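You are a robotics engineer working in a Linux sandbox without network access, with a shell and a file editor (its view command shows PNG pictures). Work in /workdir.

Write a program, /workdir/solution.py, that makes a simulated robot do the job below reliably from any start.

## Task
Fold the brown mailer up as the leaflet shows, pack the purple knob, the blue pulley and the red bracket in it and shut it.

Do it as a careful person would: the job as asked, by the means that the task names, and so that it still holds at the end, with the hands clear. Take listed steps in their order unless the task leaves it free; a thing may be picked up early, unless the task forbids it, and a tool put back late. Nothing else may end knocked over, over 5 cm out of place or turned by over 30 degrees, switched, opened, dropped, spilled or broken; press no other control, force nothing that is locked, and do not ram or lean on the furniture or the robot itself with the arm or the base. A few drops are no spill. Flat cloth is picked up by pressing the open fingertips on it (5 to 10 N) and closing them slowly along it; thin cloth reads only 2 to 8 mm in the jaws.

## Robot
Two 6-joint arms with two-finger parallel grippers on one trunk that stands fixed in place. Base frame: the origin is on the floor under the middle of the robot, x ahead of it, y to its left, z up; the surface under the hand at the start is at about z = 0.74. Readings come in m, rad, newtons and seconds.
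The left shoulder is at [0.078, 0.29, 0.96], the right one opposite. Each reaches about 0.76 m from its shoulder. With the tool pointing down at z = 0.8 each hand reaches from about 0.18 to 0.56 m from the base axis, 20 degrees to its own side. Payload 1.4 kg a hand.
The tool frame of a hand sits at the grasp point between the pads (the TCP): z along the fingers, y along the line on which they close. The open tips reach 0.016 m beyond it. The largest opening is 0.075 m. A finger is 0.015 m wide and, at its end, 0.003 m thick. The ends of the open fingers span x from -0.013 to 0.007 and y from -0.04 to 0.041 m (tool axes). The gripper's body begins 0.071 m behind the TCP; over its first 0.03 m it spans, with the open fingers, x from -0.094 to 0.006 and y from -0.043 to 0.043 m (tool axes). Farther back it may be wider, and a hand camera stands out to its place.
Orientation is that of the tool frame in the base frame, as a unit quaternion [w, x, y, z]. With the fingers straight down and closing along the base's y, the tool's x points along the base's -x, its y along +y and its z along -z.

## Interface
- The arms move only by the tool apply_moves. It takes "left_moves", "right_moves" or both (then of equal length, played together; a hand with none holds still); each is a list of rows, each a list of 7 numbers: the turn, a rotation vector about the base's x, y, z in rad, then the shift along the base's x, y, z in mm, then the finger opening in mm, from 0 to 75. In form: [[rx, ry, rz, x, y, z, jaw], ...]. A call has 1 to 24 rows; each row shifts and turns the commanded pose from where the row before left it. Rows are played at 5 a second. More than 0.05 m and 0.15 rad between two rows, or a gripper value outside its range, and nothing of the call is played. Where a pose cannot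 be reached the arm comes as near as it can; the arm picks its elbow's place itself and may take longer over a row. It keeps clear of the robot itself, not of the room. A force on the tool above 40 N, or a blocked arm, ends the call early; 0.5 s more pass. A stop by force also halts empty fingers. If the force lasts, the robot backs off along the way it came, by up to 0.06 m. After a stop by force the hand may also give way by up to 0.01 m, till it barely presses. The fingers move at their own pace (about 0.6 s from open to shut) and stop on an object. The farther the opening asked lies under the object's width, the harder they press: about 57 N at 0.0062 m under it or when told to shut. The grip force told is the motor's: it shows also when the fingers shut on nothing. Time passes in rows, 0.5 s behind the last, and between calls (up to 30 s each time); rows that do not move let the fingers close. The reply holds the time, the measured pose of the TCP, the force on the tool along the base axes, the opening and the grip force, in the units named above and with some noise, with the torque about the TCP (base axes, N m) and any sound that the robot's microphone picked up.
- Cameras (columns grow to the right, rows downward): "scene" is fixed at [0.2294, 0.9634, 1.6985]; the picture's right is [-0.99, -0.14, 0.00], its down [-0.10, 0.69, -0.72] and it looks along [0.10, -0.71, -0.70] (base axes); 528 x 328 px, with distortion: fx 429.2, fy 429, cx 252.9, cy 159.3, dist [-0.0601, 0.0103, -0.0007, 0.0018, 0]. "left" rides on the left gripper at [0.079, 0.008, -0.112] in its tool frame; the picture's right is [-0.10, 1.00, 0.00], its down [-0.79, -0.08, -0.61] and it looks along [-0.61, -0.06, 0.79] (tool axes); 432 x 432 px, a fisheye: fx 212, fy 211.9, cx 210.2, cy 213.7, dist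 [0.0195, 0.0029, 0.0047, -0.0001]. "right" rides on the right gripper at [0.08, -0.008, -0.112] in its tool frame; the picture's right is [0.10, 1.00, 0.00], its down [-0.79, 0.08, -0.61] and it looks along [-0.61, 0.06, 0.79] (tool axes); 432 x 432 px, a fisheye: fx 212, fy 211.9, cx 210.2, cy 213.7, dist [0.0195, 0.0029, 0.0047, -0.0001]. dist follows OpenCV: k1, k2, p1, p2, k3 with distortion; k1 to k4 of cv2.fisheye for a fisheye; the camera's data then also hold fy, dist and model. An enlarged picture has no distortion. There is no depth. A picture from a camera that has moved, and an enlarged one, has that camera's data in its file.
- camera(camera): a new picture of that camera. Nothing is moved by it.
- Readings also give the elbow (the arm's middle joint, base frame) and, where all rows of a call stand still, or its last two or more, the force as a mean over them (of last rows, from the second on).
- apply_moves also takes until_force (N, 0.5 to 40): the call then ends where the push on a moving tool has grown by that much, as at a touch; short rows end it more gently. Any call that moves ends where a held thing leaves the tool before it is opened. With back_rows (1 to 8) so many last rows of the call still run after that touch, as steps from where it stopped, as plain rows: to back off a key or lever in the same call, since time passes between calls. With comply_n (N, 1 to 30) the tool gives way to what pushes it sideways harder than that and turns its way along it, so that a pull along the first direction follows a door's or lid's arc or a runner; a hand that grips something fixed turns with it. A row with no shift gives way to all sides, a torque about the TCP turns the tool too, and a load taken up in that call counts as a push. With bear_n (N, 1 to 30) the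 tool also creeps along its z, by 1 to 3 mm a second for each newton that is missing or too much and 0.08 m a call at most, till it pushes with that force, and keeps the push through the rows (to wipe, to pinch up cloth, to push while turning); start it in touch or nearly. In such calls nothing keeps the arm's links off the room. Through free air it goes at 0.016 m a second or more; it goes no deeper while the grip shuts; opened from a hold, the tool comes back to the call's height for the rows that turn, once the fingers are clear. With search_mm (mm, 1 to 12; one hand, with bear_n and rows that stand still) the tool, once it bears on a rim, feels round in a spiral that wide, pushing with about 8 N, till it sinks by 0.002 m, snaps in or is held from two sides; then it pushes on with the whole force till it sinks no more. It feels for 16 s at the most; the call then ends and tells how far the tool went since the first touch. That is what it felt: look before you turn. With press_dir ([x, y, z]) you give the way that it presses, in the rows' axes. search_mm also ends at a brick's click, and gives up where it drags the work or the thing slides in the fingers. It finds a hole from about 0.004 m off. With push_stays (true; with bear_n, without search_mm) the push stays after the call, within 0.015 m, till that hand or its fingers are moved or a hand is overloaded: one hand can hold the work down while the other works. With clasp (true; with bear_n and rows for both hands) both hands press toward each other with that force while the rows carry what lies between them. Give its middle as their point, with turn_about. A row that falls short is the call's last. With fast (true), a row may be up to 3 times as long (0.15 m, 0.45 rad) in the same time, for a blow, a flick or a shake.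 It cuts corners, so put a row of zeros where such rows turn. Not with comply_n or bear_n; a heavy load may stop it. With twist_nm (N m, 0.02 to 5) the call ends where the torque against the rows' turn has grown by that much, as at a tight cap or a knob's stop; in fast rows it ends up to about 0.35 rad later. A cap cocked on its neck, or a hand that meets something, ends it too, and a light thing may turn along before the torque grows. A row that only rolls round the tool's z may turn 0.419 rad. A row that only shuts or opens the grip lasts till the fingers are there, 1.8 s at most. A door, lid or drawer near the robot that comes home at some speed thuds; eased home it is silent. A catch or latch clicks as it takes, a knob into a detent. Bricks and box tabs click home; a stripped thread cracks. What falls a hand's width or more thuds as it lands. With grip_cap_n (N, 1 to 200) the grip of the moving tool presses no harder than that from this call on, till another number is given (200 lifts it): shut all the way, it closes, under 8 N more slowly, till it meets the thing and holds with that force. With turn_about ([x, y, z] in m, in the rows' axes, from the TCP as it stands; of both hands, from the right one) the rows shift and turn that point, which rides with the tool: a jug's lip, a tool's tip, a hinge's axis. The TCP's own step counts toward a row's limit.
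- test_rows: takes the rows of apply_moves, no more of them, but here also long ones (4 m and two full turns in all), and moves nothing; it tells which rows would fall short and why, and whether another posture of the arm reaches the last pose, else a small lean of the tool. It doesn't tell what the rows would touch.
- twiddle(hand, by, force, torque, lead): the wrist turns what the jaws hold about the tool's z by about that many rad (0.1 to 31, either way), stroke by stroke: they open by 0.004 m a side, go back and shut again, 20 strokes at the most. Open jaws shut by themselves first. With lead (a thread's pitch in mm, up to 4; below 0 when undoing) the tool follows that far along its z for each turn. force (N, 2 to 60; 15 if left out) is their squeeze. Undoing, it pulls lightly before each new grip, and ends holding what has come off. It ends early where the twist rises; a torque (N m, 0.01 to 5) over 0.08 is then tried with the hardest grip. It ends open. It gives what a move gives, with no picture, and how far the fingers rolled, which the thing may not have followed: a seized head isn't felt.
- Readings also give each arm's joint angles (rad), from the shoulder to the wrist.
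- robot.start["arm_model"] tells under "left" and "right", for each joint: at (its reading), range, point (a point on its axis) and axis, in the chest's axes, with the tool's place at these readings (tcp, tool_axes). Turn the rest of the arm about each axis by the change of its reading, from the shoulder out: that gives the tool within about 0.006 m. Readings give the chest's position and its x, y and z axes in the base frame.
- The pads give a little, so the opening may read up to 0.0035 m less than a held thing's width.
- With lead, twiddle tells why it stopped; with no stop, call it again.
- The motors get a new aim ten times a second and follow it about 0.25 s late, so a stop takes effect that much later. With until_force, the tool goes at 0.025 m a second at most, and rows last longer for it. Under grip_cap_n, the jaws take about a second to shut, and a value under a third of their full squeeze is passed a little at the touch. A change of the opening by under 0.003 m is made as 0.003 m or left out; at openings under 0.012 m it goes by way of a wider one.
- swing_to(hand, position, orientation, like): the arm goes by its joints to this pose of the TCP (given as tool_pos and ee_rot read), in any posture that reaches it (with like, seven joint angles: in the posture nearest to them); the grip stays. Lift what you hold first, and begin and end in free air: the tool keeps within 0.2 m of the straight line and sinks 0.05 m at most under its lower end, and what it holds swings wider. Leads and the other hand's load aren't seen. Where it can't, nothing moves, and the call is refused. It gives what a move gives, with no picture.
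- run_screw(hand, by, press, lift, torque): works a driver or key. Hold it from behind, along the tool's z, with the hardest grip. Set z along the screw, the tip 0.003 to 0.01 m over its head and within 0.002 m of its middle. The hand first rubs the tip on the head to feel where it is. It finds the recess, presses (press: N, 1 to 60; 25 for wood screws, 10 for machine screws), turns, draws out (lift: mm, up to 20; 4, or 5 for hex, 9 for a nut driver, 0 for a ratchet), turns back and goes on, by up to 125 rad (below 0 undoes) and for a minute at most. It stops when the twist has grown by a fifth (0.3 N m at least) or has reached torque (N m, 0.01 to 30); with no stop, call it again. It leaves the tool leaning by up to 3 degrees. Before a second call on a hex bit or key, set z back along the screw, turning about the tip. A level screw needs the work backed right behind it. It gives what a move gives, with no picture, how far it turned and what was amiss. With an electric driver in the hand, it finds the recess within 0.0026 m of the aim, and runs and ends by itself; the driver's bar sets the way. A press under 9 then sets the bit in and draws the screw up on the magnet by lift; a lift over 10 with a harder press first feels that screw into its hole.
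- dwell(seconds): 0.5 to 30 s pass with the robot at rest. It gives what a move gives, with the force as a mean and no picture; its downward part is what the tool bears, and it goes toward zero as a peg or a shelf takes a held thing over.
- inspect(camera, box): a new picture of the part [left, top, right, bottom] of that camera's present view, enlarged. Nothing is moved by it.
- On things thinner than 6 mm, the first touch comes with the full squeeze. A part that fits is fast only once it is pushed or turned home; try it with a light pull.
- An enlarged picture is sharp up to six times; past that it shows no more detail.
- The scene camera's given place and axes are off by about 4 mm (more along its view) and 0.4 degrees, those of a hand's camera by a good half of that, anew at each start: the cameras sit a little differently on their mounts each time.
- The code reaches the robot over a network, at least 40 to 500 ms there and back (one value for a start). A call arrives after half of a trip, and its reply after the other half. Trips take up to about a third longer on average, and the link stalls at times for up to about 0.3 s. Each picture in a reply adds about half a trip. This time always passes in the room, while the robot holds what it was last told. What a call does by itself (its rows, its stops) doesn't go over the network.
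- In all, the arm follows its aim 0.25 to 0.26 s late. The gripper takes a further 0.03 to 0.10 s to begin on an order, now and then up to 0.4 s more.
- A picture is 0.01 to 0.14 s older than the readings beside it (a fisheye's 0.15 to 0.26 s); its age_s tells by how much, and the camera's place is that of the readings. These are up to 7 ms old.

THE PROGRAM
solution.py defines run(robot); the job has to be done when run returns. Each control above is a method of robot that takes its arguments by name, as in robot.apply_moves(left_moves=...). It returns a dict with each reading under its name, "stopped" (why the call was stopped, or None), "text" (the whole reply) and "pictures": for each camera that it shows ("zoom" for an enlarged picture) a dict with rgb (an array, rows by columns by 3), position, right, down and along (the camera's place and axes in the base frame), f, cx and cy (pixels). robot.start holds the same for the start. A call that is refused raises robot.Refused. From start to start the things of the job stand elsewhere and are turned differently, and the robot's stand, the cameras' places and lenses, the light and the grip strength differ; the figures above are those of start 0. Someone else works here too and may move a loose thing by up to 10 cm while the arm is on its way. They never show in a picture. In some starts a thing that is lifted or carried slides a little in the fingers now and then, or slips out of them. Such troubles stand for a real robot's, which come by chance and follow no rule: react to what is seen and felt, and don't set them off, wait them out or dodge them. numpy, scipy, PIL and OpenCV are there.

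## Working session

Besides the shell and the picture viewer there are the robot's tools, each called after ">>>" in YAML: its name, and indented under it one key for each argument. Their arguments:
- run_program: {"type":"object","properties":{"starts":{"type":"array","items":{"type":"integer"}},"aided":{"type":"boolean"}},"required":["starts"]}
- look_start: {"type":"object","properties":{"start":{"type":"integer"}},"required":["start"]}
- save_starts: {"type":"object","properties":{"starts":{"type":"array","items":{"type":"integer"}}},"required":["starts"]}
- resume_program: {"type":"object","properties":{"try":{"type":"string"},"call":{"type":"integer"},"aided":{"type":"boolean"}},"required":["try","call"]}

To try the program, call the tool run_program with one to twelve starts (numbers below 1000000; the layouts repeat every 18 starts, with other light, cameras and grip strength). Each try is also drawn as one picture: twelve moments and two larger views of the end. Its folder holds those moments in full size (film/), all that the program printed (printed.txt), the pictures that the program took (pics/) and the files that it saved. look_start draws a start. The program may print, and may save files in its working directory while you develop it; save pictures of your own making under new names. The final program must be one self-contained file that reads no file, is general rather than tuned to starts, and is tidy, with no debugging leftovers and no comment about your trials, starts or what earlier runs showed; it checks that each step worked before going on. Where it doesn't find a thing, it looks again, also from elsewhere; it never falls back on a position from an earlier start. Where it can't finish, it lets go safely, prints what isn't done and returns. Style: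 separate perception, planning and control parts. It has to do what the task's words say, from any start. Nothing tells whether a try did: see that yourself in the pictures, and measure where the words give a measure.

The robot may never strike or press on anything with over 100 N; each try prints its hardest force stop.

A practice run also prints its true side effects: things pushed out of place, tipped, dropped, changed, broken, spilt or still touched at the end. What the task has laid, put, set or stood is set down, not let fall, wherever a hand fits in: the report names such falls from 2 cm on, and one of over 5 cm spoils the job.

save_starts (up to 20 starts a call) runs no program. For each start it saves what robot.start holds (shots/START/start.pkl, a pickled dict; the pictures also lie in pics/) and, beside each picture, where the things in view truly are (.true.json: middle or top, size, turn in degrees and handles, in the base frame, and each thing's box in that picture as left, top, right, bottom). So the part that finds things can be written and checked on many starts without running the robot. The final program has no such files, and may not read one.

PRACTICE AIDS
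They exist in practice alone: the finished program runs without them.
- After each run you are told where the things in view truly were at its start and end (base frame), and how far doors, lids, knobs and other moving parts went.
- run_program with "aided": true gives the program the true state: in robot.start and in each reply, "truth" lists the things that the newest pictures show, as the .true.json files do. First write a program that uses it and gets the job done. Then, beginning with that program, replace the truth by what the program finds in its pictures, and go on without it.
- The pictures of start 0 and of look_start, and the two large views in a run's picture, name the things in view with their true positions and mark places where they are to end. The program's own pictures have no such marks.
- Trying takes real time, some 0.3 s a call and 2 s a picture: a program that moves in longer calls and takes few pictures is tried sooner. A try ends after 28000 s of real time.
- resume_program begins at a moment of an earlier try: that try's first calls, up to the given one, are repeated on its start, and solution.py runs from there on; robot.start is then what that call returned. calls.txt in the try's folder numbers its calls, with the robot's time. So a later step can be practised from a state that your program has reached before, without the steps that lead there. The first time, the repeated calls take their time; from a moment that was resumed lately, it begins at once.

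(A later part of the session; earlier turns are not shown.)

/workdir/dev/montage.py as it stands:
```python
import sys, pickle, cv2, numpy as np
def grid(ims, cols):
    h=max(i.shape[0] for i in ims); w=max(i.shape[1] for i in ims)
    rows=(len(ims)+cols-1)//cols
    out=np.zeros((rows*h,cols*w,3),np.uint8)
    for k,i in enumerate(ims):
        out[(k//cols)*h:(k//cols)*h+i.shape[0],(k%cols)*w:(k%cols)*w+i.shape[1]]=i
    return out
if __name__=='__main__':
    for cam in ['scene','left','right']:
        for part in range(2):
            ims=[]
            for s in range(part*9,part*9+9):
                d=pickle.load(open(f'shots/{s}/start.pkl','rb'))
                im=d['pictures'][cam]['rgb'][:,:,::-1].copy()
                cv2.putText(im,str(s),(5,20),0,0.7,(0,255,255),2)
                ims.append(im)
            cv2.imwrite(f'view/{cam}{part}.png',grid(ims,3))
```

View /workdir/view/scene0.png

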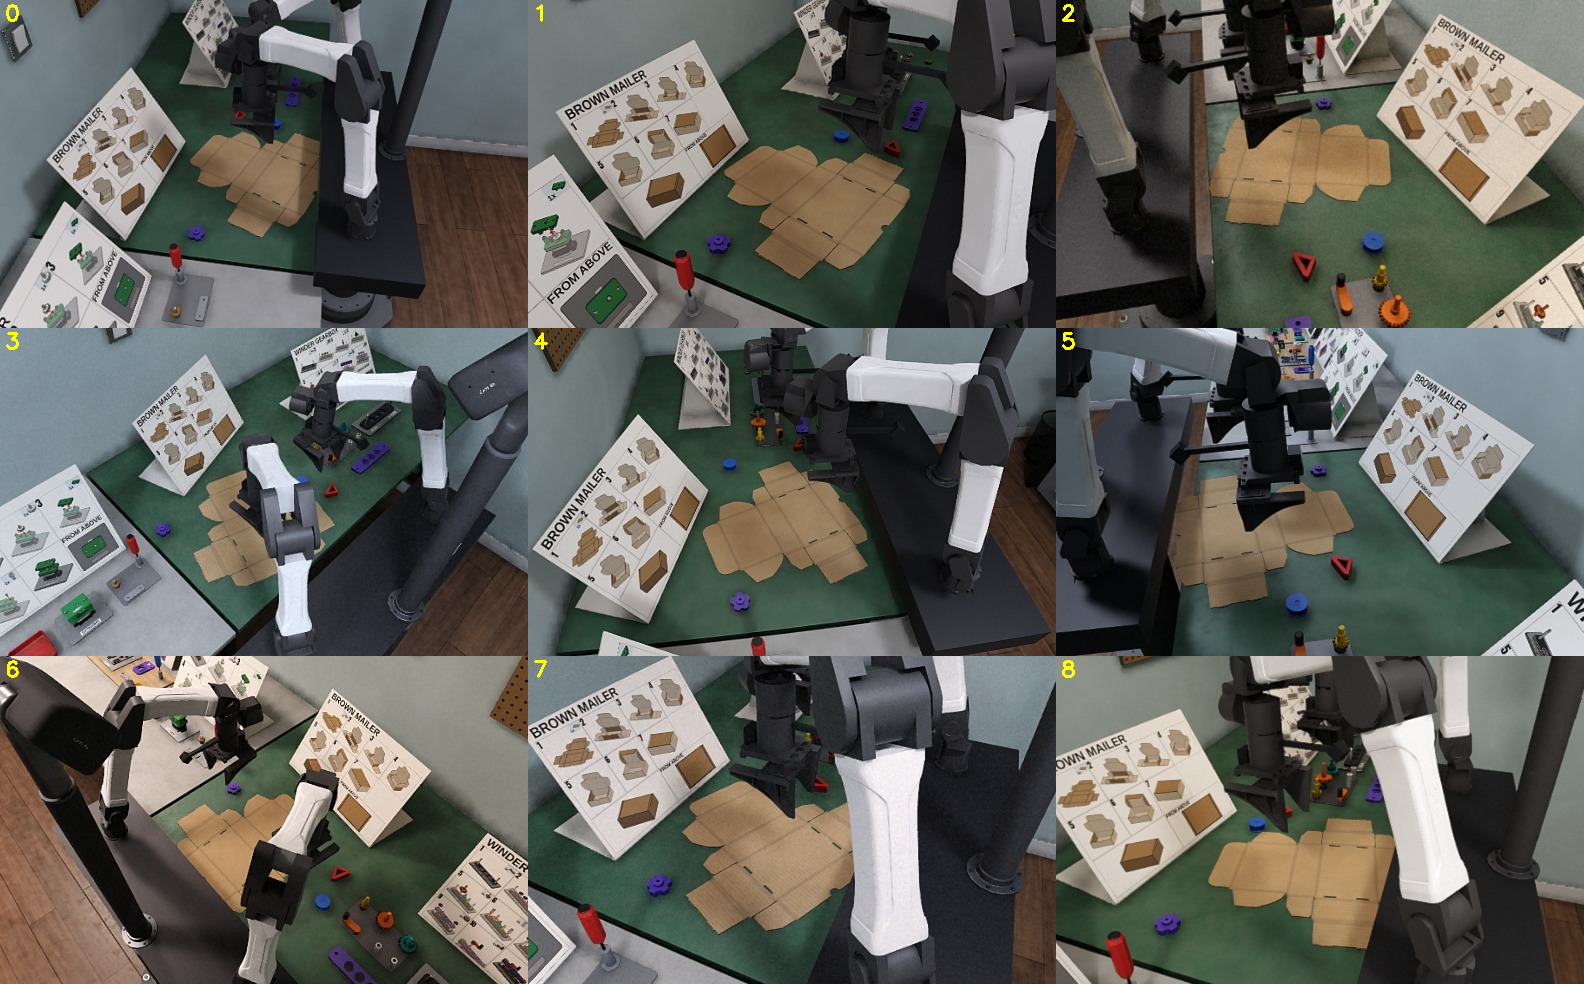

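View /workdir/view/scene1.png

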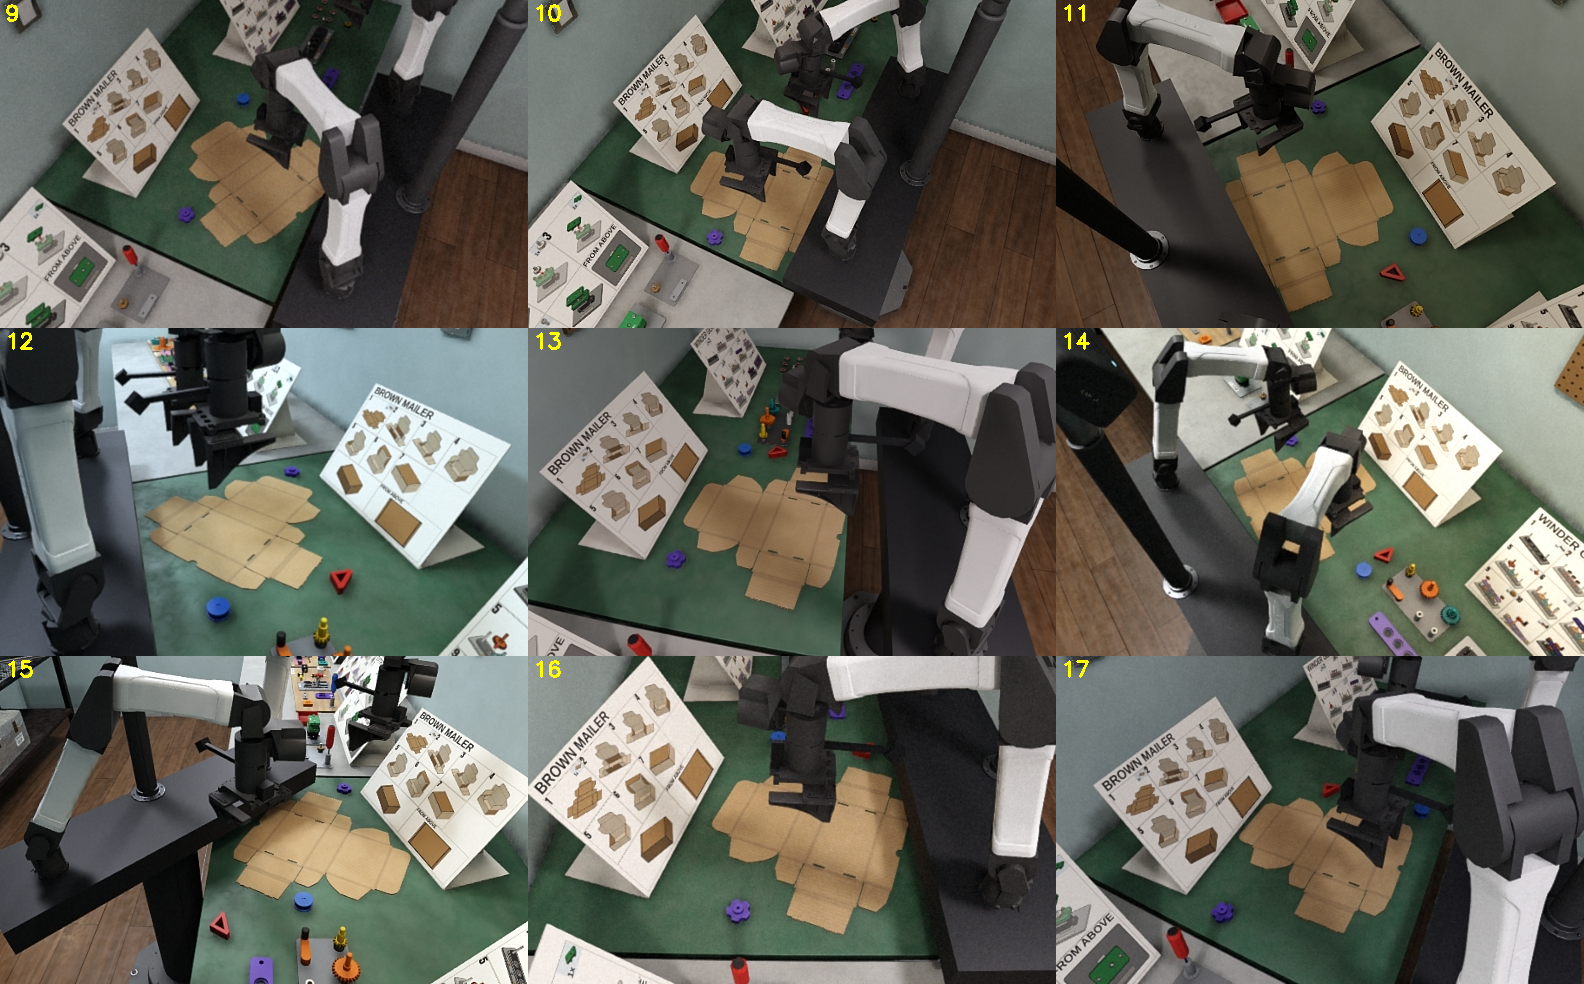

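View /workdir/view/left0.png

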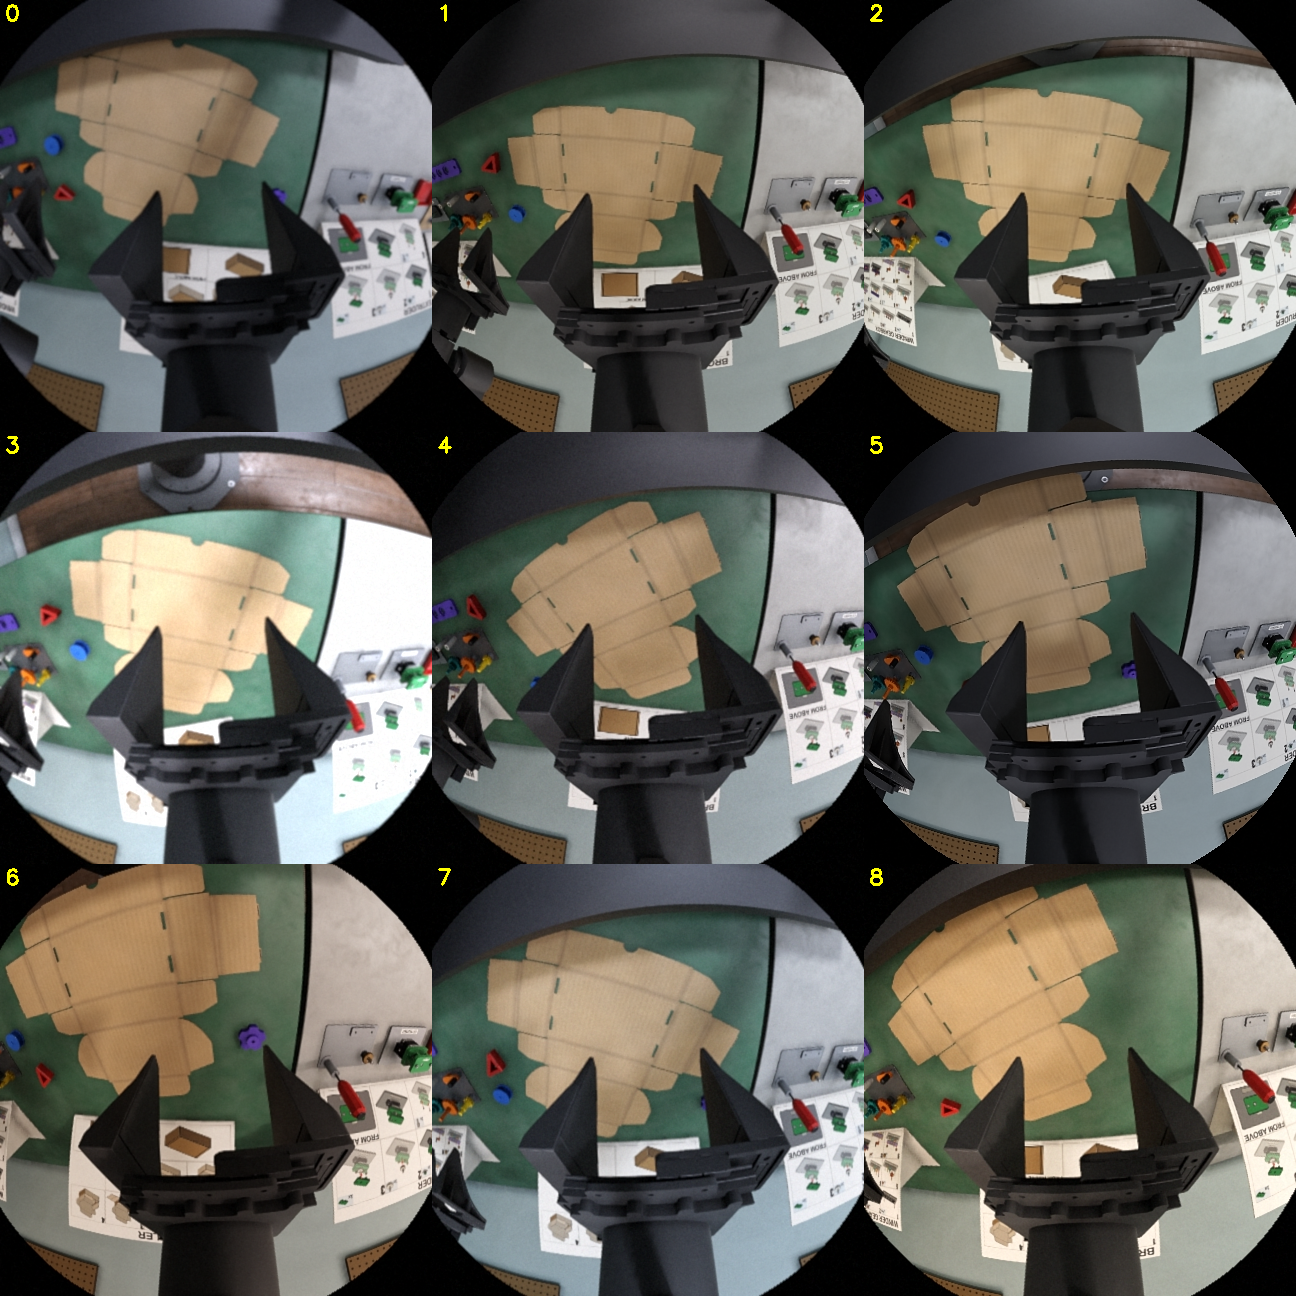

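```bash
cd /workdir; python3 - <<'EOF'
import json, numpy as np, pickle
from collections import defaultdict
A=defaultdict(list)
for s in range(18):
    T={}
    for c in ['scene','left','right']:
        for t in json.load(open(f'shots/{s}/pics/000_{c}.true.json'))['things']:
            T[t['name']]=t
    m=T['brown mailer']; c=np.array(T['brown mailer inside']['top']); 
    ax=None
    a=np.radians(m['yaw']+90)
    if 'brown mailer lid' in T:
        d=np.array(T['brown mailer lid']['centre'])-c; a=np.arctan2(d[1],d[0])
    R=np.array([[np.cos(a),np.sin(a),0],[-np.sin(a),np.cos(a),0],[0,0,1]])
    c[2]=0.74
    for n,t in T.items():
        if 'moves' in t:
            A[n].append(np.r_[R@(np.array(t['centre'])-c),R@(np.array(t['pivot'])-c),R@np.array(t['axis']),R@(np.array(t['handles'][0])-c) if 'handles' in t else [0,0,0],t['shut_open']])
    d=pickle.load(open(f'shots/{s}/start.pkl','rb'))
    print(s,np.round(np.degrees(a),1),d['left_tool_pos'],d['right_tool_pos'],d['left_ee_rot'],d['pictures']['scene']['position'],d['pictures']['scene']['f'],d['pictures']['left']['f'],d['pictures']['left']['rgb'].shape,d['pictures']['scene']['rgb'].shape,d['chest position'])
np.set_printoptions(precision=4,suppress=True,linewidth=200)
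for n,v in A.items():
    print(n,len(v),np.mean(v,0))
EOF
```

```text
0 -21.4 [0.3002, 0.1457, 1.0186] [0.3125, -0.1135, 0.9525] [0.0, 0.001, 1.0, -0.004] [0.2294 0.9634 1.6985] 429.2 212.0 (432, 432, 3) (328, 528, 3) [0.0001, -0.0001, 0.9599]
1 -13.0 [0.2671, 0.0545, 1.0066] [0.3273, -0.219, 0.9519] [0.0, 0.002, 1.0, -0.006] [0.1674 0.6513 1.3732] 415.2 212.0 (432, 432, 3) (328, 528, 3) [-0.0, 0.0, 0.96]
2 -17.0 [0.2693, 0.0433, 0.9521] [0.2831, -0.2745, 1.0083] [0.0, 0.002, 1.0, -0.004] [ 0.2634 -0.8366  1.4263] 429.2 212.0 (432, 432, 3) (328, 528, 3) [-0.0, -0.0, 0.9601]
3 -17.0 [0.3146, 0.1079, 0.9521] [0.3562, -0.1696, 0.9521] [0.001, 0.003, 1.0, -0.005] [-0.116   0.5979  1.8526] 429.2 212.0 (432, 432, 3) (328, 528, 3) [0.0001, 0.0, 0.96]
4 19.0 [0.262, 0.0796, 0.984] [0.3304, -0.2098, 0.952] [0.004, 0.003, 1.0, -0.002] [0.4686 0.6033 1.5227] 350.5 212.0 (432, 432, 3) (328, 528, 3) [-0.0001, 0.0, 0.96]
5 7.0 [0.2742, 0.0047, 0.9527] [0.3449, -0.297, 0.9519] [0.004, 0.003, 1.0, -0.002] [ 0.3717 -0.8169  1.3664] 396.9 212.0 (432, 432, 3) (328, 528, 3) [-0.0001, 0.0002, 0.9599]
6 1.0 [0.3717, 0.2127, 0.9524] [0.3028, -0.1387, 0.9861] [0.003, 0.0, 1.0, 0.003] [-0.083  -0.4693  1.8713] 429.2 212.0 (432, 432, 3) (328, 528, 3) [0.0001, -0.0001, 0.96]
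7 -26.0 [0.2701, 0.0391, 0.9527] [0.3778, -0.2842, 0.9521] [0.001, 0.002, 1.0, -0.006] [0.0735 0.5584 1.3709] 427.4 212.0 (432, 432, 3) (328, 528, 3) [-0.0001, 0.0001, 0.96]
8 12.0 [0.3246, 0.0888, 0.9526] [0.3214, -0.2282, 0.9517] [0.007, 0.0, 1.0, 0.0] [0.108  0.6923 1.3087] 429.2 212.0 (432, 432, 3) (328, 528, 3) [0.0001, -0.0, 0.9601]
9 -23.0 [0.2528, 0.1012, 1.0199] [0.2596, -0.4637, 1.0085] [0.0, 0.002, 1.0, -0.005] [0.0879 0.6907 1.8058] 429.2 212.0 (432, 432, 3) (328, 528, 3) [-0.0001, 0.0, 0.9602]
10 5.0 [0.2711, 0.2857, 1.0021] [0.2696, -0.0483, 0.952] [0.001, 0.0, 1.0, -0.004] [0.0142 0.7366 1.8746] 429.2 212.0 (432, 432, 3) (328, 528, 3) [0.0002, 0.0001, 0.9598]
11 -8.0 [0.2617, 0.0753, 0.9813] [0.2255, -0.4995, 0.9906] [0.0, 0.002, 1.0, -0.005] [ 0.1555 -0.367   1.7581] 406.0 212.0 (432, 432, 3) (328, 528, 3) [0.0, -0.0001, 0.96]
12 37.0 [0.2644, 0.0734, 0.9815] [0.2837, -0.1751, 1.0184] [0.003, 0.001, 1.0, -0.003] [ 0.183  -0.6982  1.303 ] 385.9 212.0 (432, 432, 3) (328, 528, 3) [0.0, 0.0001, 0.9599]
13 -7.0 [0.2584, 0.0907, 0.998] [0.2384, -0.4893, 0.9831] [0.004, 0.002, 1.0, -0.005] [0.3163 0.5342 1.446 ] 336.7 212.0 (432, 432, 3) (328, 528, 3) [-0.0, -0.0, 0.9601]
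14 -8.0 [0.3479, 0.1848, 0.9523] [0.3, -0.1386, 0.9961] [0.002, 0.001, 1.0, -0.005] [-0.0207 -0.5199  1.8657] 429.2 212.0 (432, 432, 3) (328, 528, 3) [-0.0001, 0.0001, 0.9601]
15 18.0 [0.2985, 0.4243, 0.9884] [0.2698, 0.0344, 0.9529] [0.002, -0.001, 1.0, 0.005] [ 0.7782 -0.3935  1.4466] 408.1 212.0 (432, 432, 3) (328, 528, 3) [0.0, -0.0, 0.9599]
16 -21.0 [0.352, 0.1762, 0.9522] [0.3086, -0.1254, 0.9522] [0.0, 0.001, 1.0, -0.004] [0.4229 0.667  1.483 ] 429.2 212.0 (432, 432, 3) (328, 528, 3) [0.0, 0.0, 0.9598]
17 2.0 [0.2698, 0.0534, 0.952] [0.3206, -0.2291, 0.985] [0.006, 0.002, 1.0, 0.0] [0.1925 0.5239 1.4323] 379.5 212.0 (432, 432, 3) (328, 528, 3) [0.0, 0.0002, 0.9599]
brown mailer right back ear 11 [ 0.0851 -0.1223  0.001   0.087  -0.0948  0.001  -1.0003  0.0002  0.      0.081  -0.1444  0.001  90.      0.    ]
brown mailer right lid wing 4 [ 0.177  -0.1085  0.001   0.1737 -0.0872  0.001  -1.0006  0.0003  0.      0.1902 -0.1282  0.001  90.      0.    ]
brown mailer right outer wall 15 [-0.0042 -0.1274  0.001  -0.0043 -0.0982  0.001  -1.0001  0.0027  0.      0.      0.      0.     90.      0.    ]
brown mailer right wall top 13 [-0.0043 -0.1596  0.001  -0.0043 -0.1563  0.001  -0.9999  0.0022  0.      0.      0.      0.     90.      0.    ]
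brown mailer right inner wall 13 [-0.0046 -0.1917  0.001  -0.0044 -0.1629  0.001  -0.9999  0.0022  0.     -0.0044 -0.2122  0.001  90.      0.    ]
brown mailer back wall 13 [ 0.0867 -0.0002  0.001   0.0575  0.      0.001  -0.0036 -1.0001  0.      0.      0.      0.     90.      0.    ]
brown mailer lid 1 [ 0.1751 -0.      0.001   0.1149  0.      0.001  -0.0045 -1.0009  0.      0.      0.      0.     90.      0.    ]
brown mailer left outer wall 17 [-0.0036  0.1276  0.001  -0.0038  0.0984  0.001   1.0003 -0.0026  0.      0.      0.      0.     90.      0.    ]
brown mailer right front ear 13 [-0.0937 -0.1218  0.001  -0.0956 -0.0944  0.001  -0.9996  0.0037  0.     -0.0898 -0.144   0.001  90.      0.    ]
brown mailer left front ear 15 [-0.0929  0.1227  0.001  -0.0949  0.0953  0.001   1.     -0.0033  0.     -0.0889  0.1449  0.001  90.      0.    ]
brown mailer front wall 11 [-0.0943  0.0005  0.001  -0.0655  0.0003  0.001   0.0046  0.9998  0.      0.      0.      0.     90.      0.    ]
brown mailer left wall top 16 [-0.0037  0.1599  0.001  -0.0038  0.1565  0.001   1.0003 -0.0025  0.      0.      0.      0.     90.      0.    ]
brown mailer left inner wall 14 [-0.0036  0.1918  0.001  -0.0037  0.1631  0.001   1.     -0.0022  0.     -0.0036  0.2125  0.001  90.      0.    ]
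brown mailer left back ear 12 [ 0.0857  0.1219  0.001   0.0877  0.0947  0.001   1.     -0.0033  0.      0.0817  0.1441  0.001  90.      0.    ]
brown mailer left lid wing 5 [ 0.177   0.1078  0.001   0.1741  0.0865  0.001   1.0004 -0.0035  0.      0.1905  0.1276  0.001  90.      0.    ]
```

```bash
cd /workdir; cat > solution.py <<'EOF'
import json, numpy as np
def run(robot):
    print(json.dumps(robot.start.get('truth')))
    for box in ([20,30,230,240],[30,70,130,170],[90,40,200,150],[50,130,170,240],[120,80,230,190],[190,130,400,290],[270,0,440,170]):
        r=robot.inspect(camera='scene',box=box)
        print({k:(v if k!='rgb' else v.shape) for k,v in r['pictures']['zoom'].items()})
        print(r['text'])
    r=robot.inspect(camera='left',box=[60,70,310,290])
    print({k:(v if k!='rgb' else v.shape) for k,v in r['pictures']['zoom'].items()})
    r=robot.inspect(camera='right',box=[120,0,432,290])
    r=robot.apply_moves(left_moves=[[0,0,0,0,0,10,75]]*2)
    print(r['text'], r.keys(), r['pictures'].keys())
    print([m for m in dir(robot) if not m.startswith('_')])
EOF
```

```text
(no output)
```

>>> run_program:
  starts: [1]
  aided: true

```text
start 1: the program ran to its end; ended at 5 s after 10 calls; force stops 0; side effects: none; picture: runs/002_start1/film.png
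truly, at the start (base frame, m): brown mailer middle [0.35, -0.034, 0.741], turned -103.0 degrees; purple knob middle [0.526, 0.186, 0.75], turned -100.0 degrees; brown mailer inside top [0.354, -0.035, 0.743], turned -103.0 degrees; blue pulley middle [0.433, -0.296, 0.75], turned -69.0 degrees; red bracket middle [0.284, -0.303, 0.75], turned 160.0 degrees; brown mailer right inner wall middle [0.306, -0.22, 0.741], turned to 0.0 degrees (shut 90.0, open 0.0); brown mailer right wall top middle [0.314, -0.189, 0.741], turned to 0.0 degrees (shut 90.0, open 0.0); brown mailer right outer wall middle [0.321, -0.158, 0.741], turned to 0.0 degrees (shut 90.0, open 0.0); brown mailer right back ear middle [0.409, -0.173, 0.741], turned to 0.0 degrees (shut 90.0, open 0.0); brown mailer right front ear middle [0.235, -0.132, 0.741], turned to -0.0 degrees (shut 90.0, open 0.0); crank middle [0.356, -0.41, 0.766], turned 90.0 degrees; brown mailer left front ear middle [0.291, 0.106, 0.741], turned to -0.0 degrees (shut 90.0, open 0.0); brown mailer front wall middle [0.262, -0.013, 0.741], turned to 0.0 degrees (shut 90.0, open 0.0); spool pinion middle [0.426, -0.396, 0.774], turned -90.0 degrees; brown mailer right lid wing middle [0.501, -0.181, 0.741], turned to 0.0 degrees (shut 90.0, open 0.0); brown mailer back wall middle [0.438, -0.055, 0.741], turned to -0.0 degrees (shut 90.0, open 0.0)
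truly, at the end (base frame, m): brown mailer middle [0.35, -0.034, 0.741], turned -103.0 degrees; purple knob middle [0.526, 0.186, 0.75], turned -100.0 degrees; brown mailer inside top [0.354, -0.035, 0.743], turned -103.0 degrees; blue pulley middle [0.433, -0.296, 0.75], turned -69.0 degrees; red bracket middle [0.284, -0.303, 0.75], turned 160.0 degrees; brown mailer right inner wall middle [0.306, -0.22, 0.741], turned to 0.0 degrees (shut 90.0, open 0.0); brown mailer right wall top middle [0.314, -0.189, 0.741], turned to 0.0 degrees (shut 90.0, open 0.0); brown mailer right outer wall middle [0.321, -0.158, 0.741], turned to 0.0 degrees (shut 90.0, open 0.0); brown mailer right back ear middle [0.409, -0.173, 0.741], turned to 0.0 degrees (shut 90.0, open 0.0); brown mailer right front ear middle [0.235, -0.132, 0.741], turned to -0.0 degrees (shut 90.0, open 0.0); crank middle [0.356, -0.41, 0.766], turned 90.0 degrees; spool pinion middle [0.426, -0.396, 0.774], turned -90.0 degrees; brown mailer right lid wing middle [0.501, -0.181, 0.741], turned to 0.0 degrees (shut 90.0, open 0.0); brown mailer left front ear middle [0.291, 0.106, 0.741], turned to -0.0 degrees (shut 90.0, open 0.0); brown mailer front wall middle [0.262, -0.013, 0.741], turned to 0.0 degrees (shut 90.0, open 0.0); brown mailer back wall middle [0.438, -0.055, 0.741], turned to -0.0 degrees (shut 90.0, open 0.0)
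truly, parts that move: brown mailer right inner wall turns from 90 (shut) to 0 (open) degrees: 0 at the start, 0 to 0 on the way, 0 at the end; brown mailer right wall top turns from 90 (shut) to 0 (open) degrees: 0 at the start, 0 to 0 on the way, 0 at the end; brown mailer right outer wall turns from 90 (shut) to 0 (open) degrees: 0 at the start, 0 to 0 on the way, 0 at the end; brown mailer right back ear turns from 90 (shut) to 0 (open) degrees: 0 at the start, 0 to 0 on the way, 0 at the end; brown mailer right front ear turns from 90 (shut) to 0 (open) degrees: -0 at the start, -0 to -0 on the way, -0 at the end; brown mailer left front ear turns from 90 (shut) to 0 (open) degrees: -0 at the start, -0 to -0 on the way, -0 at the end; brown mailer front wall turns from 90 (shut) to 0 (open) degrees: 0 at the start, 0 to 0 on the way, 0 at the end; brown mailer right lid wing turns from 90 (shut) to 0 (open) degrees: 0 at the start, 0 to 0 on the way, 0 at the end
: 689.0, 'cy': 87.2, 'age_s': 0.055, 'rgb': (328, 528, 3)}
2.93 times; it has an f, cx and cy of its own
{'position': array([0.1674, 0.6513, 1.3732]), 'right': array([-0.9018, -0.4322,  0.    ]), 'down': array([-0.2532,  0.5283, -0.8104]), 'along': array([ 0.3503, -0.7308, -0.5858]), 'f': 1228.2, 'cx': 496.4, 'cy': 236.6, 'age_s': 0.045, 'rgb': (328, 528, 3)}
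2.96 times; it has an f, cx and cy of its own
{'position': array([0.1674, 0.6513, 1.3732]), 'right': array([-0.9018, -0.4322,  0.    ]), 'down': array([-0.2532,  0.5283, -0.8104]), 'along': array([ 0.3503, -0.7308, -0.5858]), 'f': 841.7, 'cx': 177.5, 'cy': 59.7, 'age_s': 0.045, 'rgb': (328, 528, 3)}
2.03 times; it has an f, cx and cy of its own
{'position': array([0.1674, 0.6513, 1.3732]), 'right': array([-0.9018, -0.4322,  0.    ]), 'down': array([-0.2532,  0.5283, -0.8104]), 'along': array([ 0.3503, -0.7308, -0.5858]), 'f': 787.4, 'cx': 67.3, 'cy': 307.6, 'age_s': 0.032, 'rgb': (328, 528, 3)}
1.90 times; it has an f, cx and cy of its own
{'position': array([0.1875, 0.0635, 1.1182]), 'right': array([ 0.0993,  0.995 , -0.0123]), 'down': array([ 0.7875, -0.071 ,  0.6122]), 'along': array([ 0.6083, -0.0704, -0.7905]), 'f': 265.0, 'cx': 272.1, 'cy': 286.3, 'age_s': 0.187, 'rgb': (432, 432, 3)}
t: 5.1
left_tool_pos: [0.2661, 0.0559, 1.0228]
left_ee_rot: [0.001, 0.001, 1.0, -0.008]
left_wrist_force: [-3.2, 3.3, -3.1]
left_moment: [-0.01, -0.03, -0.01]
left_grip_width: 0.075
left_grip_force: 0.0
left_joint angles: [0.768, 0.307, 0.0, 1.299, 1.524, 1.562, 0.766]
left_elbow: [0.1319, 0.2309, 1.2118]
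right_tool_pos: [0.3273, -0.2191, 0.9519]
right_ee_rot: [0.002, -0.001, 1.0, 0.005]
right_wrist_force: [-0.5, -0.3, -0.4]
right_moment: [0.01, -0.01, 0.01]
right_grip_width: 0.075
right_grip_force: 0.0
right_joint angles: [0.25, 0.188, 0.0, 1.73, 1.216, 1.562, 0.248]
right_elbow: [0.127, -0.2828, 1.219]
left joints allow a turn about the tool's z of: [0.0, -1.222]
chest position: [-0.0, 0.0, 0.96]
chest axes: [[1.0, 0.0, 0.0], [0.0, 1.0, 0.0], [0.0, 0.0, 1.0]] dict_keys(['stopped', 'text', 't', 'left_tool_pos', 'left_ee_rot', 'left_wrist_force', 'left_moment', 'left_grip_width', 'left_grip_force', 'left_joint angles', 'left_elbow', 'right_tool_pos', 'right_ee_rot', 'right_wrist_force', 'right_moment', 'right_grip_width', 'right_grip_force', 'right_joint angles', 'right_elbow', "left joints allow a turn about the tool's z of", 'chest position', 'chest axes', 'truth', 'pictures']) dict_keys([])
['Refused', 'start']
```

```bash
cd /workdir; ls -R runs/002_start1; cat runs/002_start1/calls.txt; python3 - <<'EOF'
import cv2,glob,sys
sys.path.insert(0,'dev')
from montage import grid
f=sorted(glob.glob('runs/002_start1/pics/*zoom*.png'))
print(f)
ims=[cv2.resize(cv2.imread(x),None,fx=1.5,fy=1.5,interpolation=cv2.INTER_CUBIC) for x in f]
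cv2.imwrite('view/a.png',grid(ims[1:5],2))
cv2.imwrite('view/b.png',grid(ims[5:],2))
EOF
```

```text
runs/002_start1:
calls.txt
film
film.png
pics
printed.txt
solution.py

runs/002_start1/film:
00_0s.png
01_0s.png
02_0s.png
03_5s.png
04_5s.png
05_5s.png
06_5s.png
07_5s.png
08_5s.png
09_5s.png
10_5s.png
11_5s.png

runs/002_start1/pics:
000_left.json
000_left.png
000_right.json
000_right.png
000_scene.json
000_scene.png
001_zoom.json
001_zoom.png
002_zoom.json
002_zoom.png
003_zoom.json
003_zoom.png
004_zoom.json
004_zoom.png
005_zoom.json
005_zoom.png
006_zoom.json
006_zoom.png
007_zoom.json
007_zoom.png
008_zoom.json
008_zoom.png
009_zoom.json
009_zoom.png
1 0.2 s inspect
2 0.6 s inspect
3 1.0 s inspect
4 1.4 s inspect
5 1.9 s inspect
6 2.4 s inspect
7 2.8 s inspect
8 3.3 s inspect
9 3.8 s inspect
10 5.1 s apply_moves
['runs/002_start1/pics/001_zoom.png', 'runs/002_start1/pics/002_zoom.png', 'runs/002_start1/pics/003_zoom.png', 'runs/002_start1/pics/004_zoom.png', 'runs/002_start1/pics/005_zoom.png', 'runs/002_start1/pics/006_zoom.png', 'runs/002_start1/pics/007_zoom.png', 'runs/002_start1/pics/008_zoom.png', 'runs/002_start1/pics/009_zoom.png']
```

View /workdir/view/a.png

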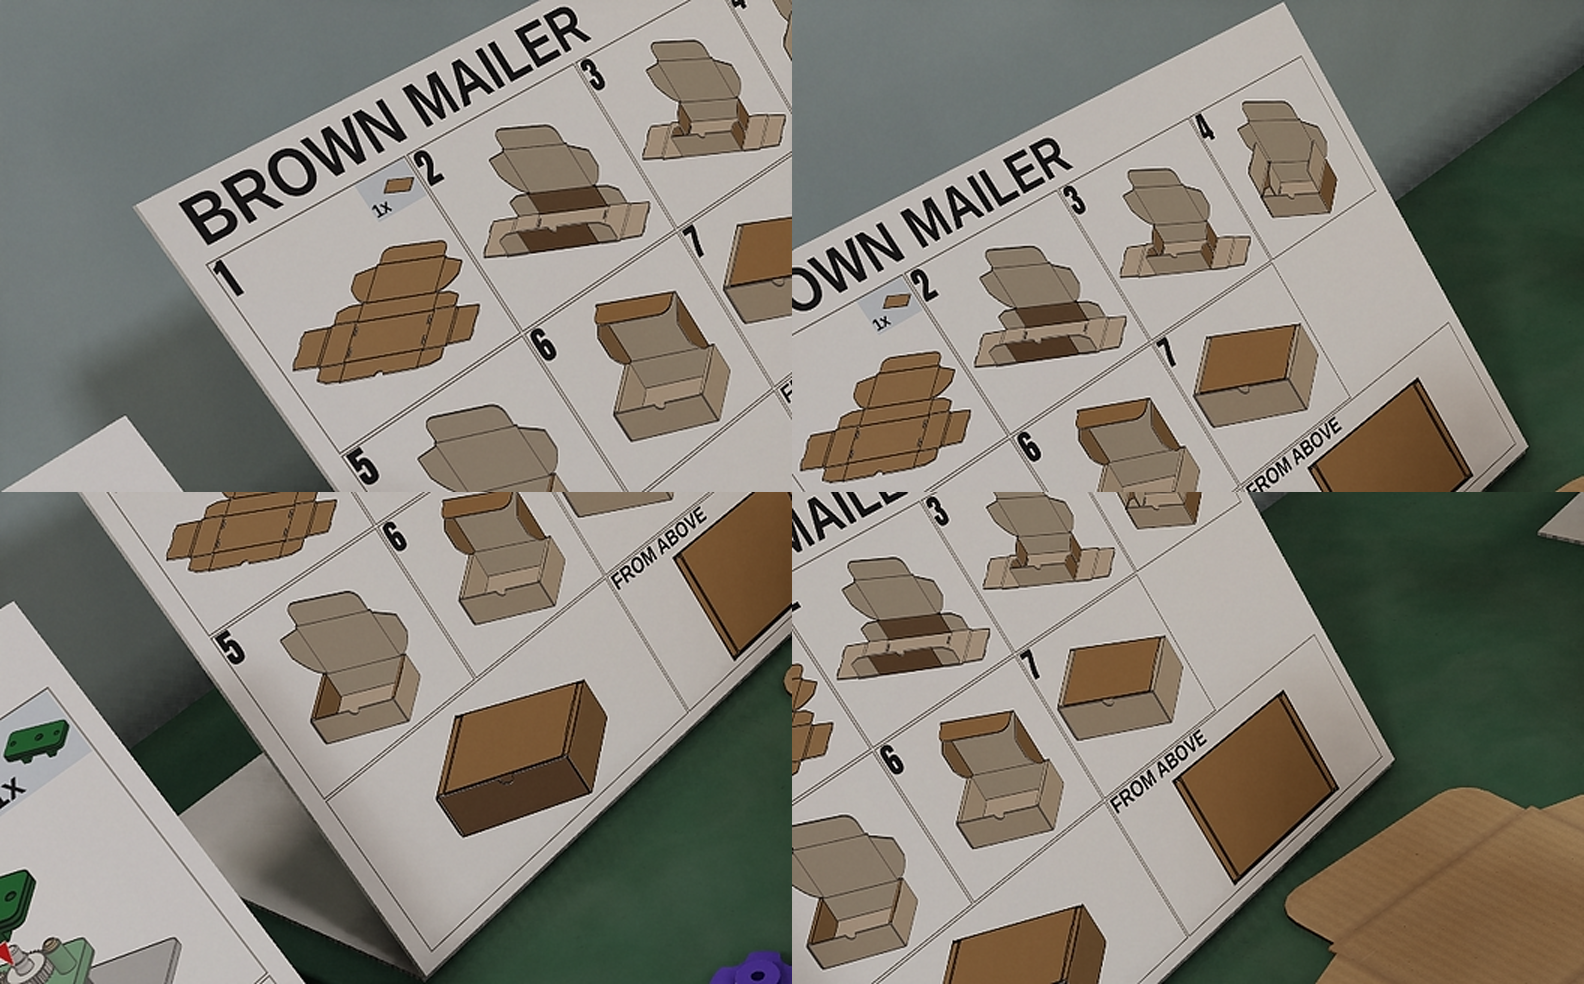

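View /workdir/view/b.png

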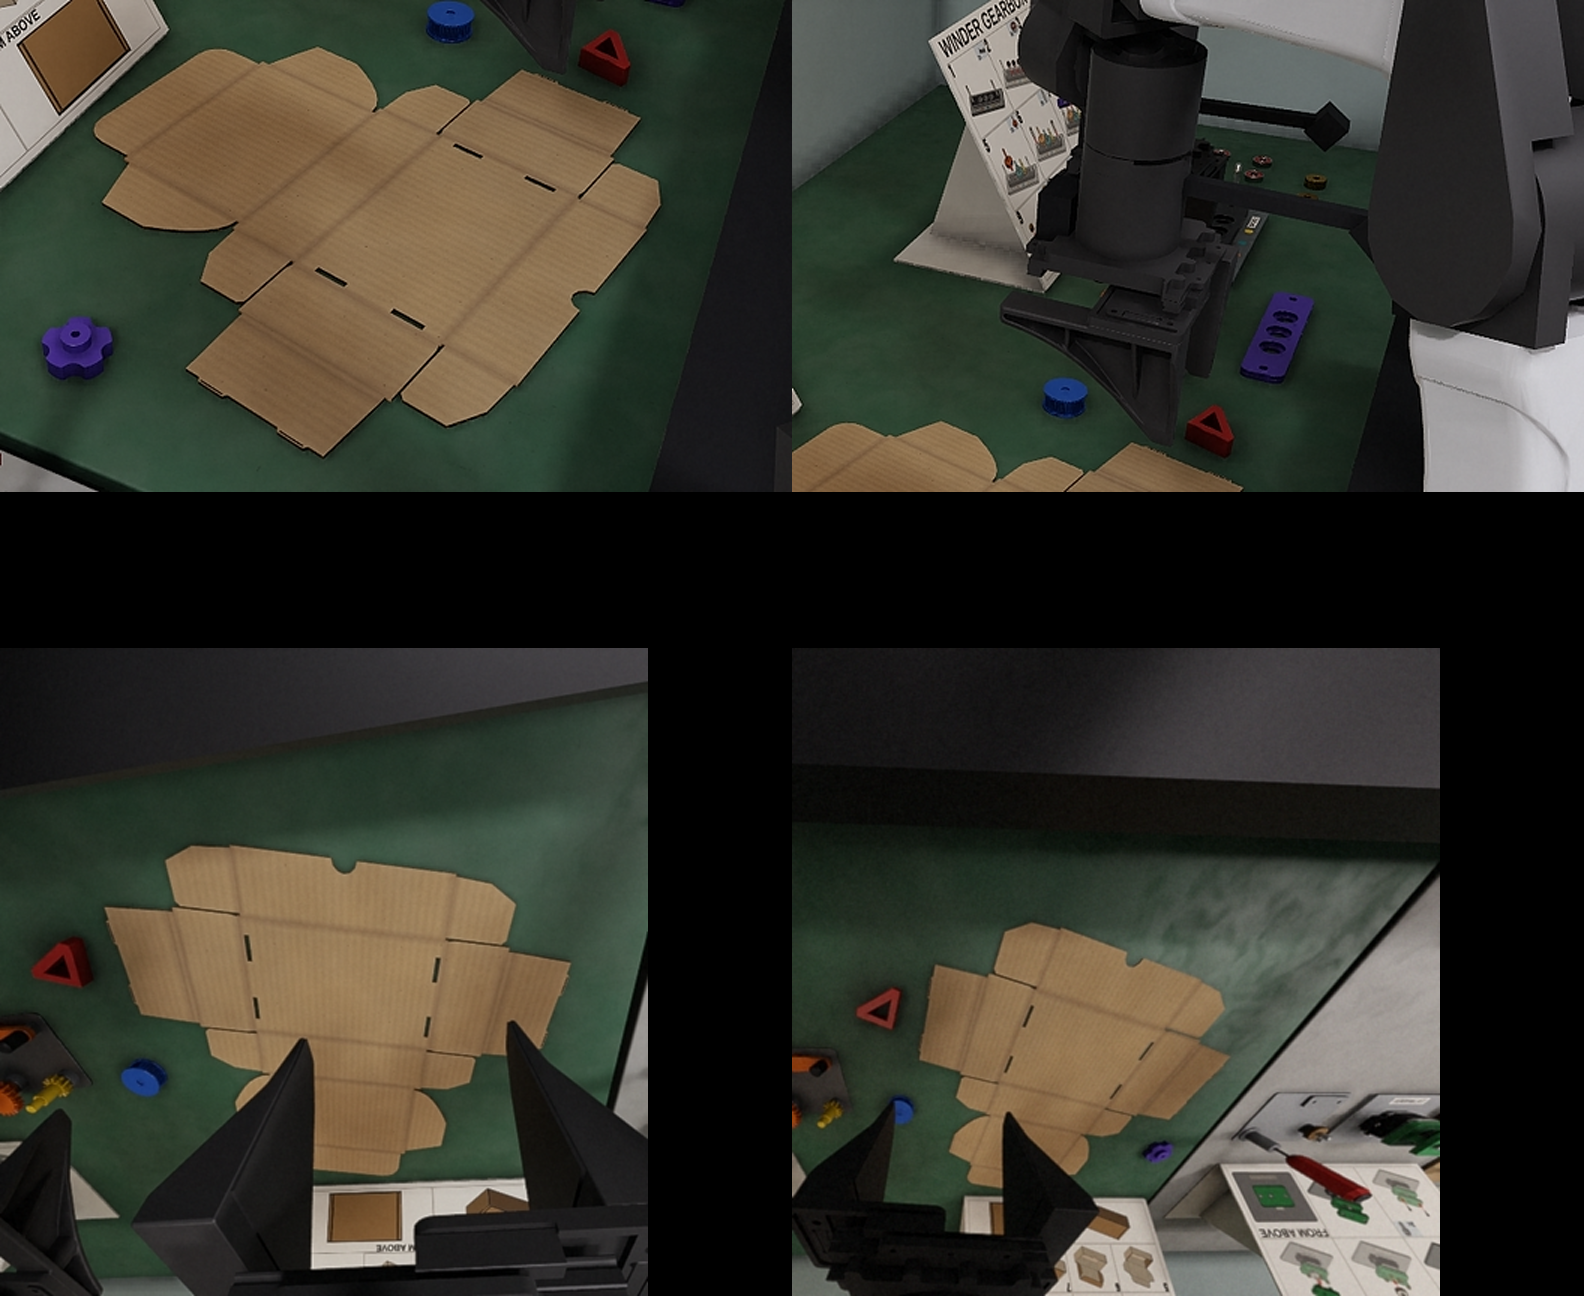

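```bash
cd /workdir; head -c 1500 runs/002_start1/printed.txt; echo; which gcc g++ cc clang; pip list 2>/dev/null | head -50
```

```text
[{"name": "brown mailer", "centre": [0.35, -0.034, 0.741], "size": [0.196, 0.123, 0.003], "yaw": -103.0, "tilt": 0, "foot_top_z": [0.74, 0.743]}, {"name": "purple knob", "centre": [0.526, 0.186, 0.75], "size": [0.044, 0.046, 0.02], "yaw": -100.0, "tilt": 0, "foot_top_z": [0.74, 0.76]}, {"name": "brown mailer inside", "top": [0.354, -0.035, 0.743], "size": [0.152, 0.096], "yaw": -103.0}, {"name": "blue pulley", "centre": [0.433, -0.296, 0.75], "size": [0.042, 0.042, 0.02], "yaw": -69.0, "tilt": 0, "foot_top_z": [0.74, 0.759]}, {"name": "red bracket", "centre": [0.284, -0.303, 0.75], "size": [0.044, 0.044, 0.02], "yaw": 160.0, "tilt": 0, "foot_top_z": [0.74, 0.76]}, {"name": "brown mailer right inner wall", "centre": [0.306, -0.22, 0.741], "handles": [[0.302, -0.241, 0.741]], "moves": "turns", "axis": [-0.97, 0.23, 0.0], "pivot": [0.313, -0.193, 0.741], "now": 0.0, "shut_open": [90.0, 0.0]}, {"name": "brown mailer right wall top", "centre": [0.314, -0.189, 0.741], "moves": "turns", "axis": [-0.97, 0.23, 0.0], "pivot": [0.314, -0.186, 0.741], "now": 0.0, "shut_open": [90.0, 0.0]}, {"name": "brown mailer right outer wall", "centre": [0.321, -0.158, 0.741], "moves": "turns", "axis": [-0.97, 0.23, 0.0], "pivot": [0.328, -0.129, 0.741], "now": 0.0, "shut_open": [90.0, 0.0]}, {"name": "brown mailer right back ear", "centre": [0.409, -0.173, 0.741], "handles": [[0.4, -0.194, 0.741]], "moves": "turns", "axis": [-0.97, 0.23, 0.0], "pivot": [0.417, -0.147, 0.741], "now": 0.0, "shut_open"which: no gcc in (/usr/local/sbin:/usr/local/bin:/usr/sbin:/usr/bin:/sbin:/bin)
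which: no g++ in (/usr/local/sbin:/usr/local/bin:/usr/sbin:/usr/bin:/sbin:/bin)
which: no cc in (/usr/local/sbin:/usr/local/bin:/usr/sbin:/usr/bin:/sbin:/bin)
which: no clang in (/usr/local/sbin:/usr/local/bin:/usr/sbin:/usr/bin:/sbin:/bin)
```

View /workdir/runs/002_start1/film.png

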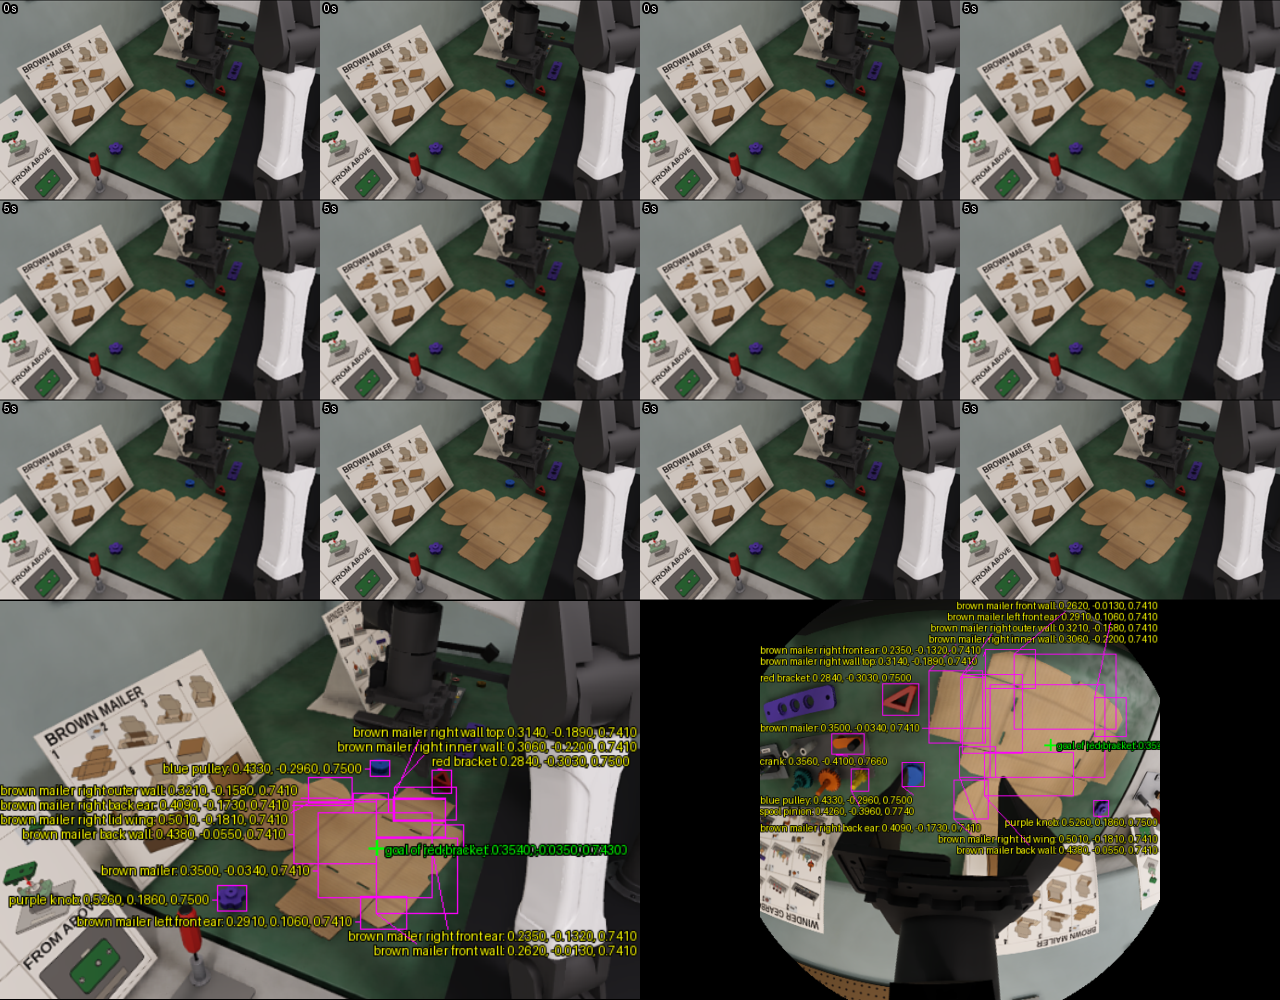

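```bash
cd /workdir; cat > solution.py <<'EOF'
import json, numpy as np, pickle, sys, os
def run(robot):
    print(os.getcwd(), sys.path)
    out=[]
    for box in ([195,140,283,195],[195,180,283,235],[225,215,313,280],[280,195,385,260],[290,140,385,200],[250,140,338,195],[250,175,338,230]):
        r=robot.inspect(camera='scene',box=box)
        out.append(r['pictures']['zoom'])
    pickle.dump(out,open('zooms.pkl','wb'))
    import time
    for k in range(3):
        r=robot.apply_moves(left_moves=[[0,0,0,0,0,0,75]]*2)
        print(r['t'],r['left_tool_pos'])
    r=robot.apply_moves(left_moves=[[0,0,0,20,0,0,75]]*2);print(r['t'],r['left_tool_pos'])
    for k in range(3):
        r=robot.apply_moves(left_moves=[[0,0,0,0,0,0,75]]*2)
        print(r['t'],r['left_tool_pos'])
    for k in range(8):
        r=robot.apply_moves(left_moves=[[0,0,0,-1,0,0,75]]*2)
        print(r['t'],r['left_tool_pos'],r['left_wrist_force'],len(r['truth']))
    for k in range(8):
        r=robot.apply_moves(left_moves=[[0,0,0,0,0,-1,75]]*2)
        print(r['t'],r['left_tool_pos'],r['left_wrist_force'],len(r['truth']))
    r=robot.test_rows(left_moves=[[0,0,0,500,0,0,75]]); print(r)
EOF
```

```text
(no output)
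```

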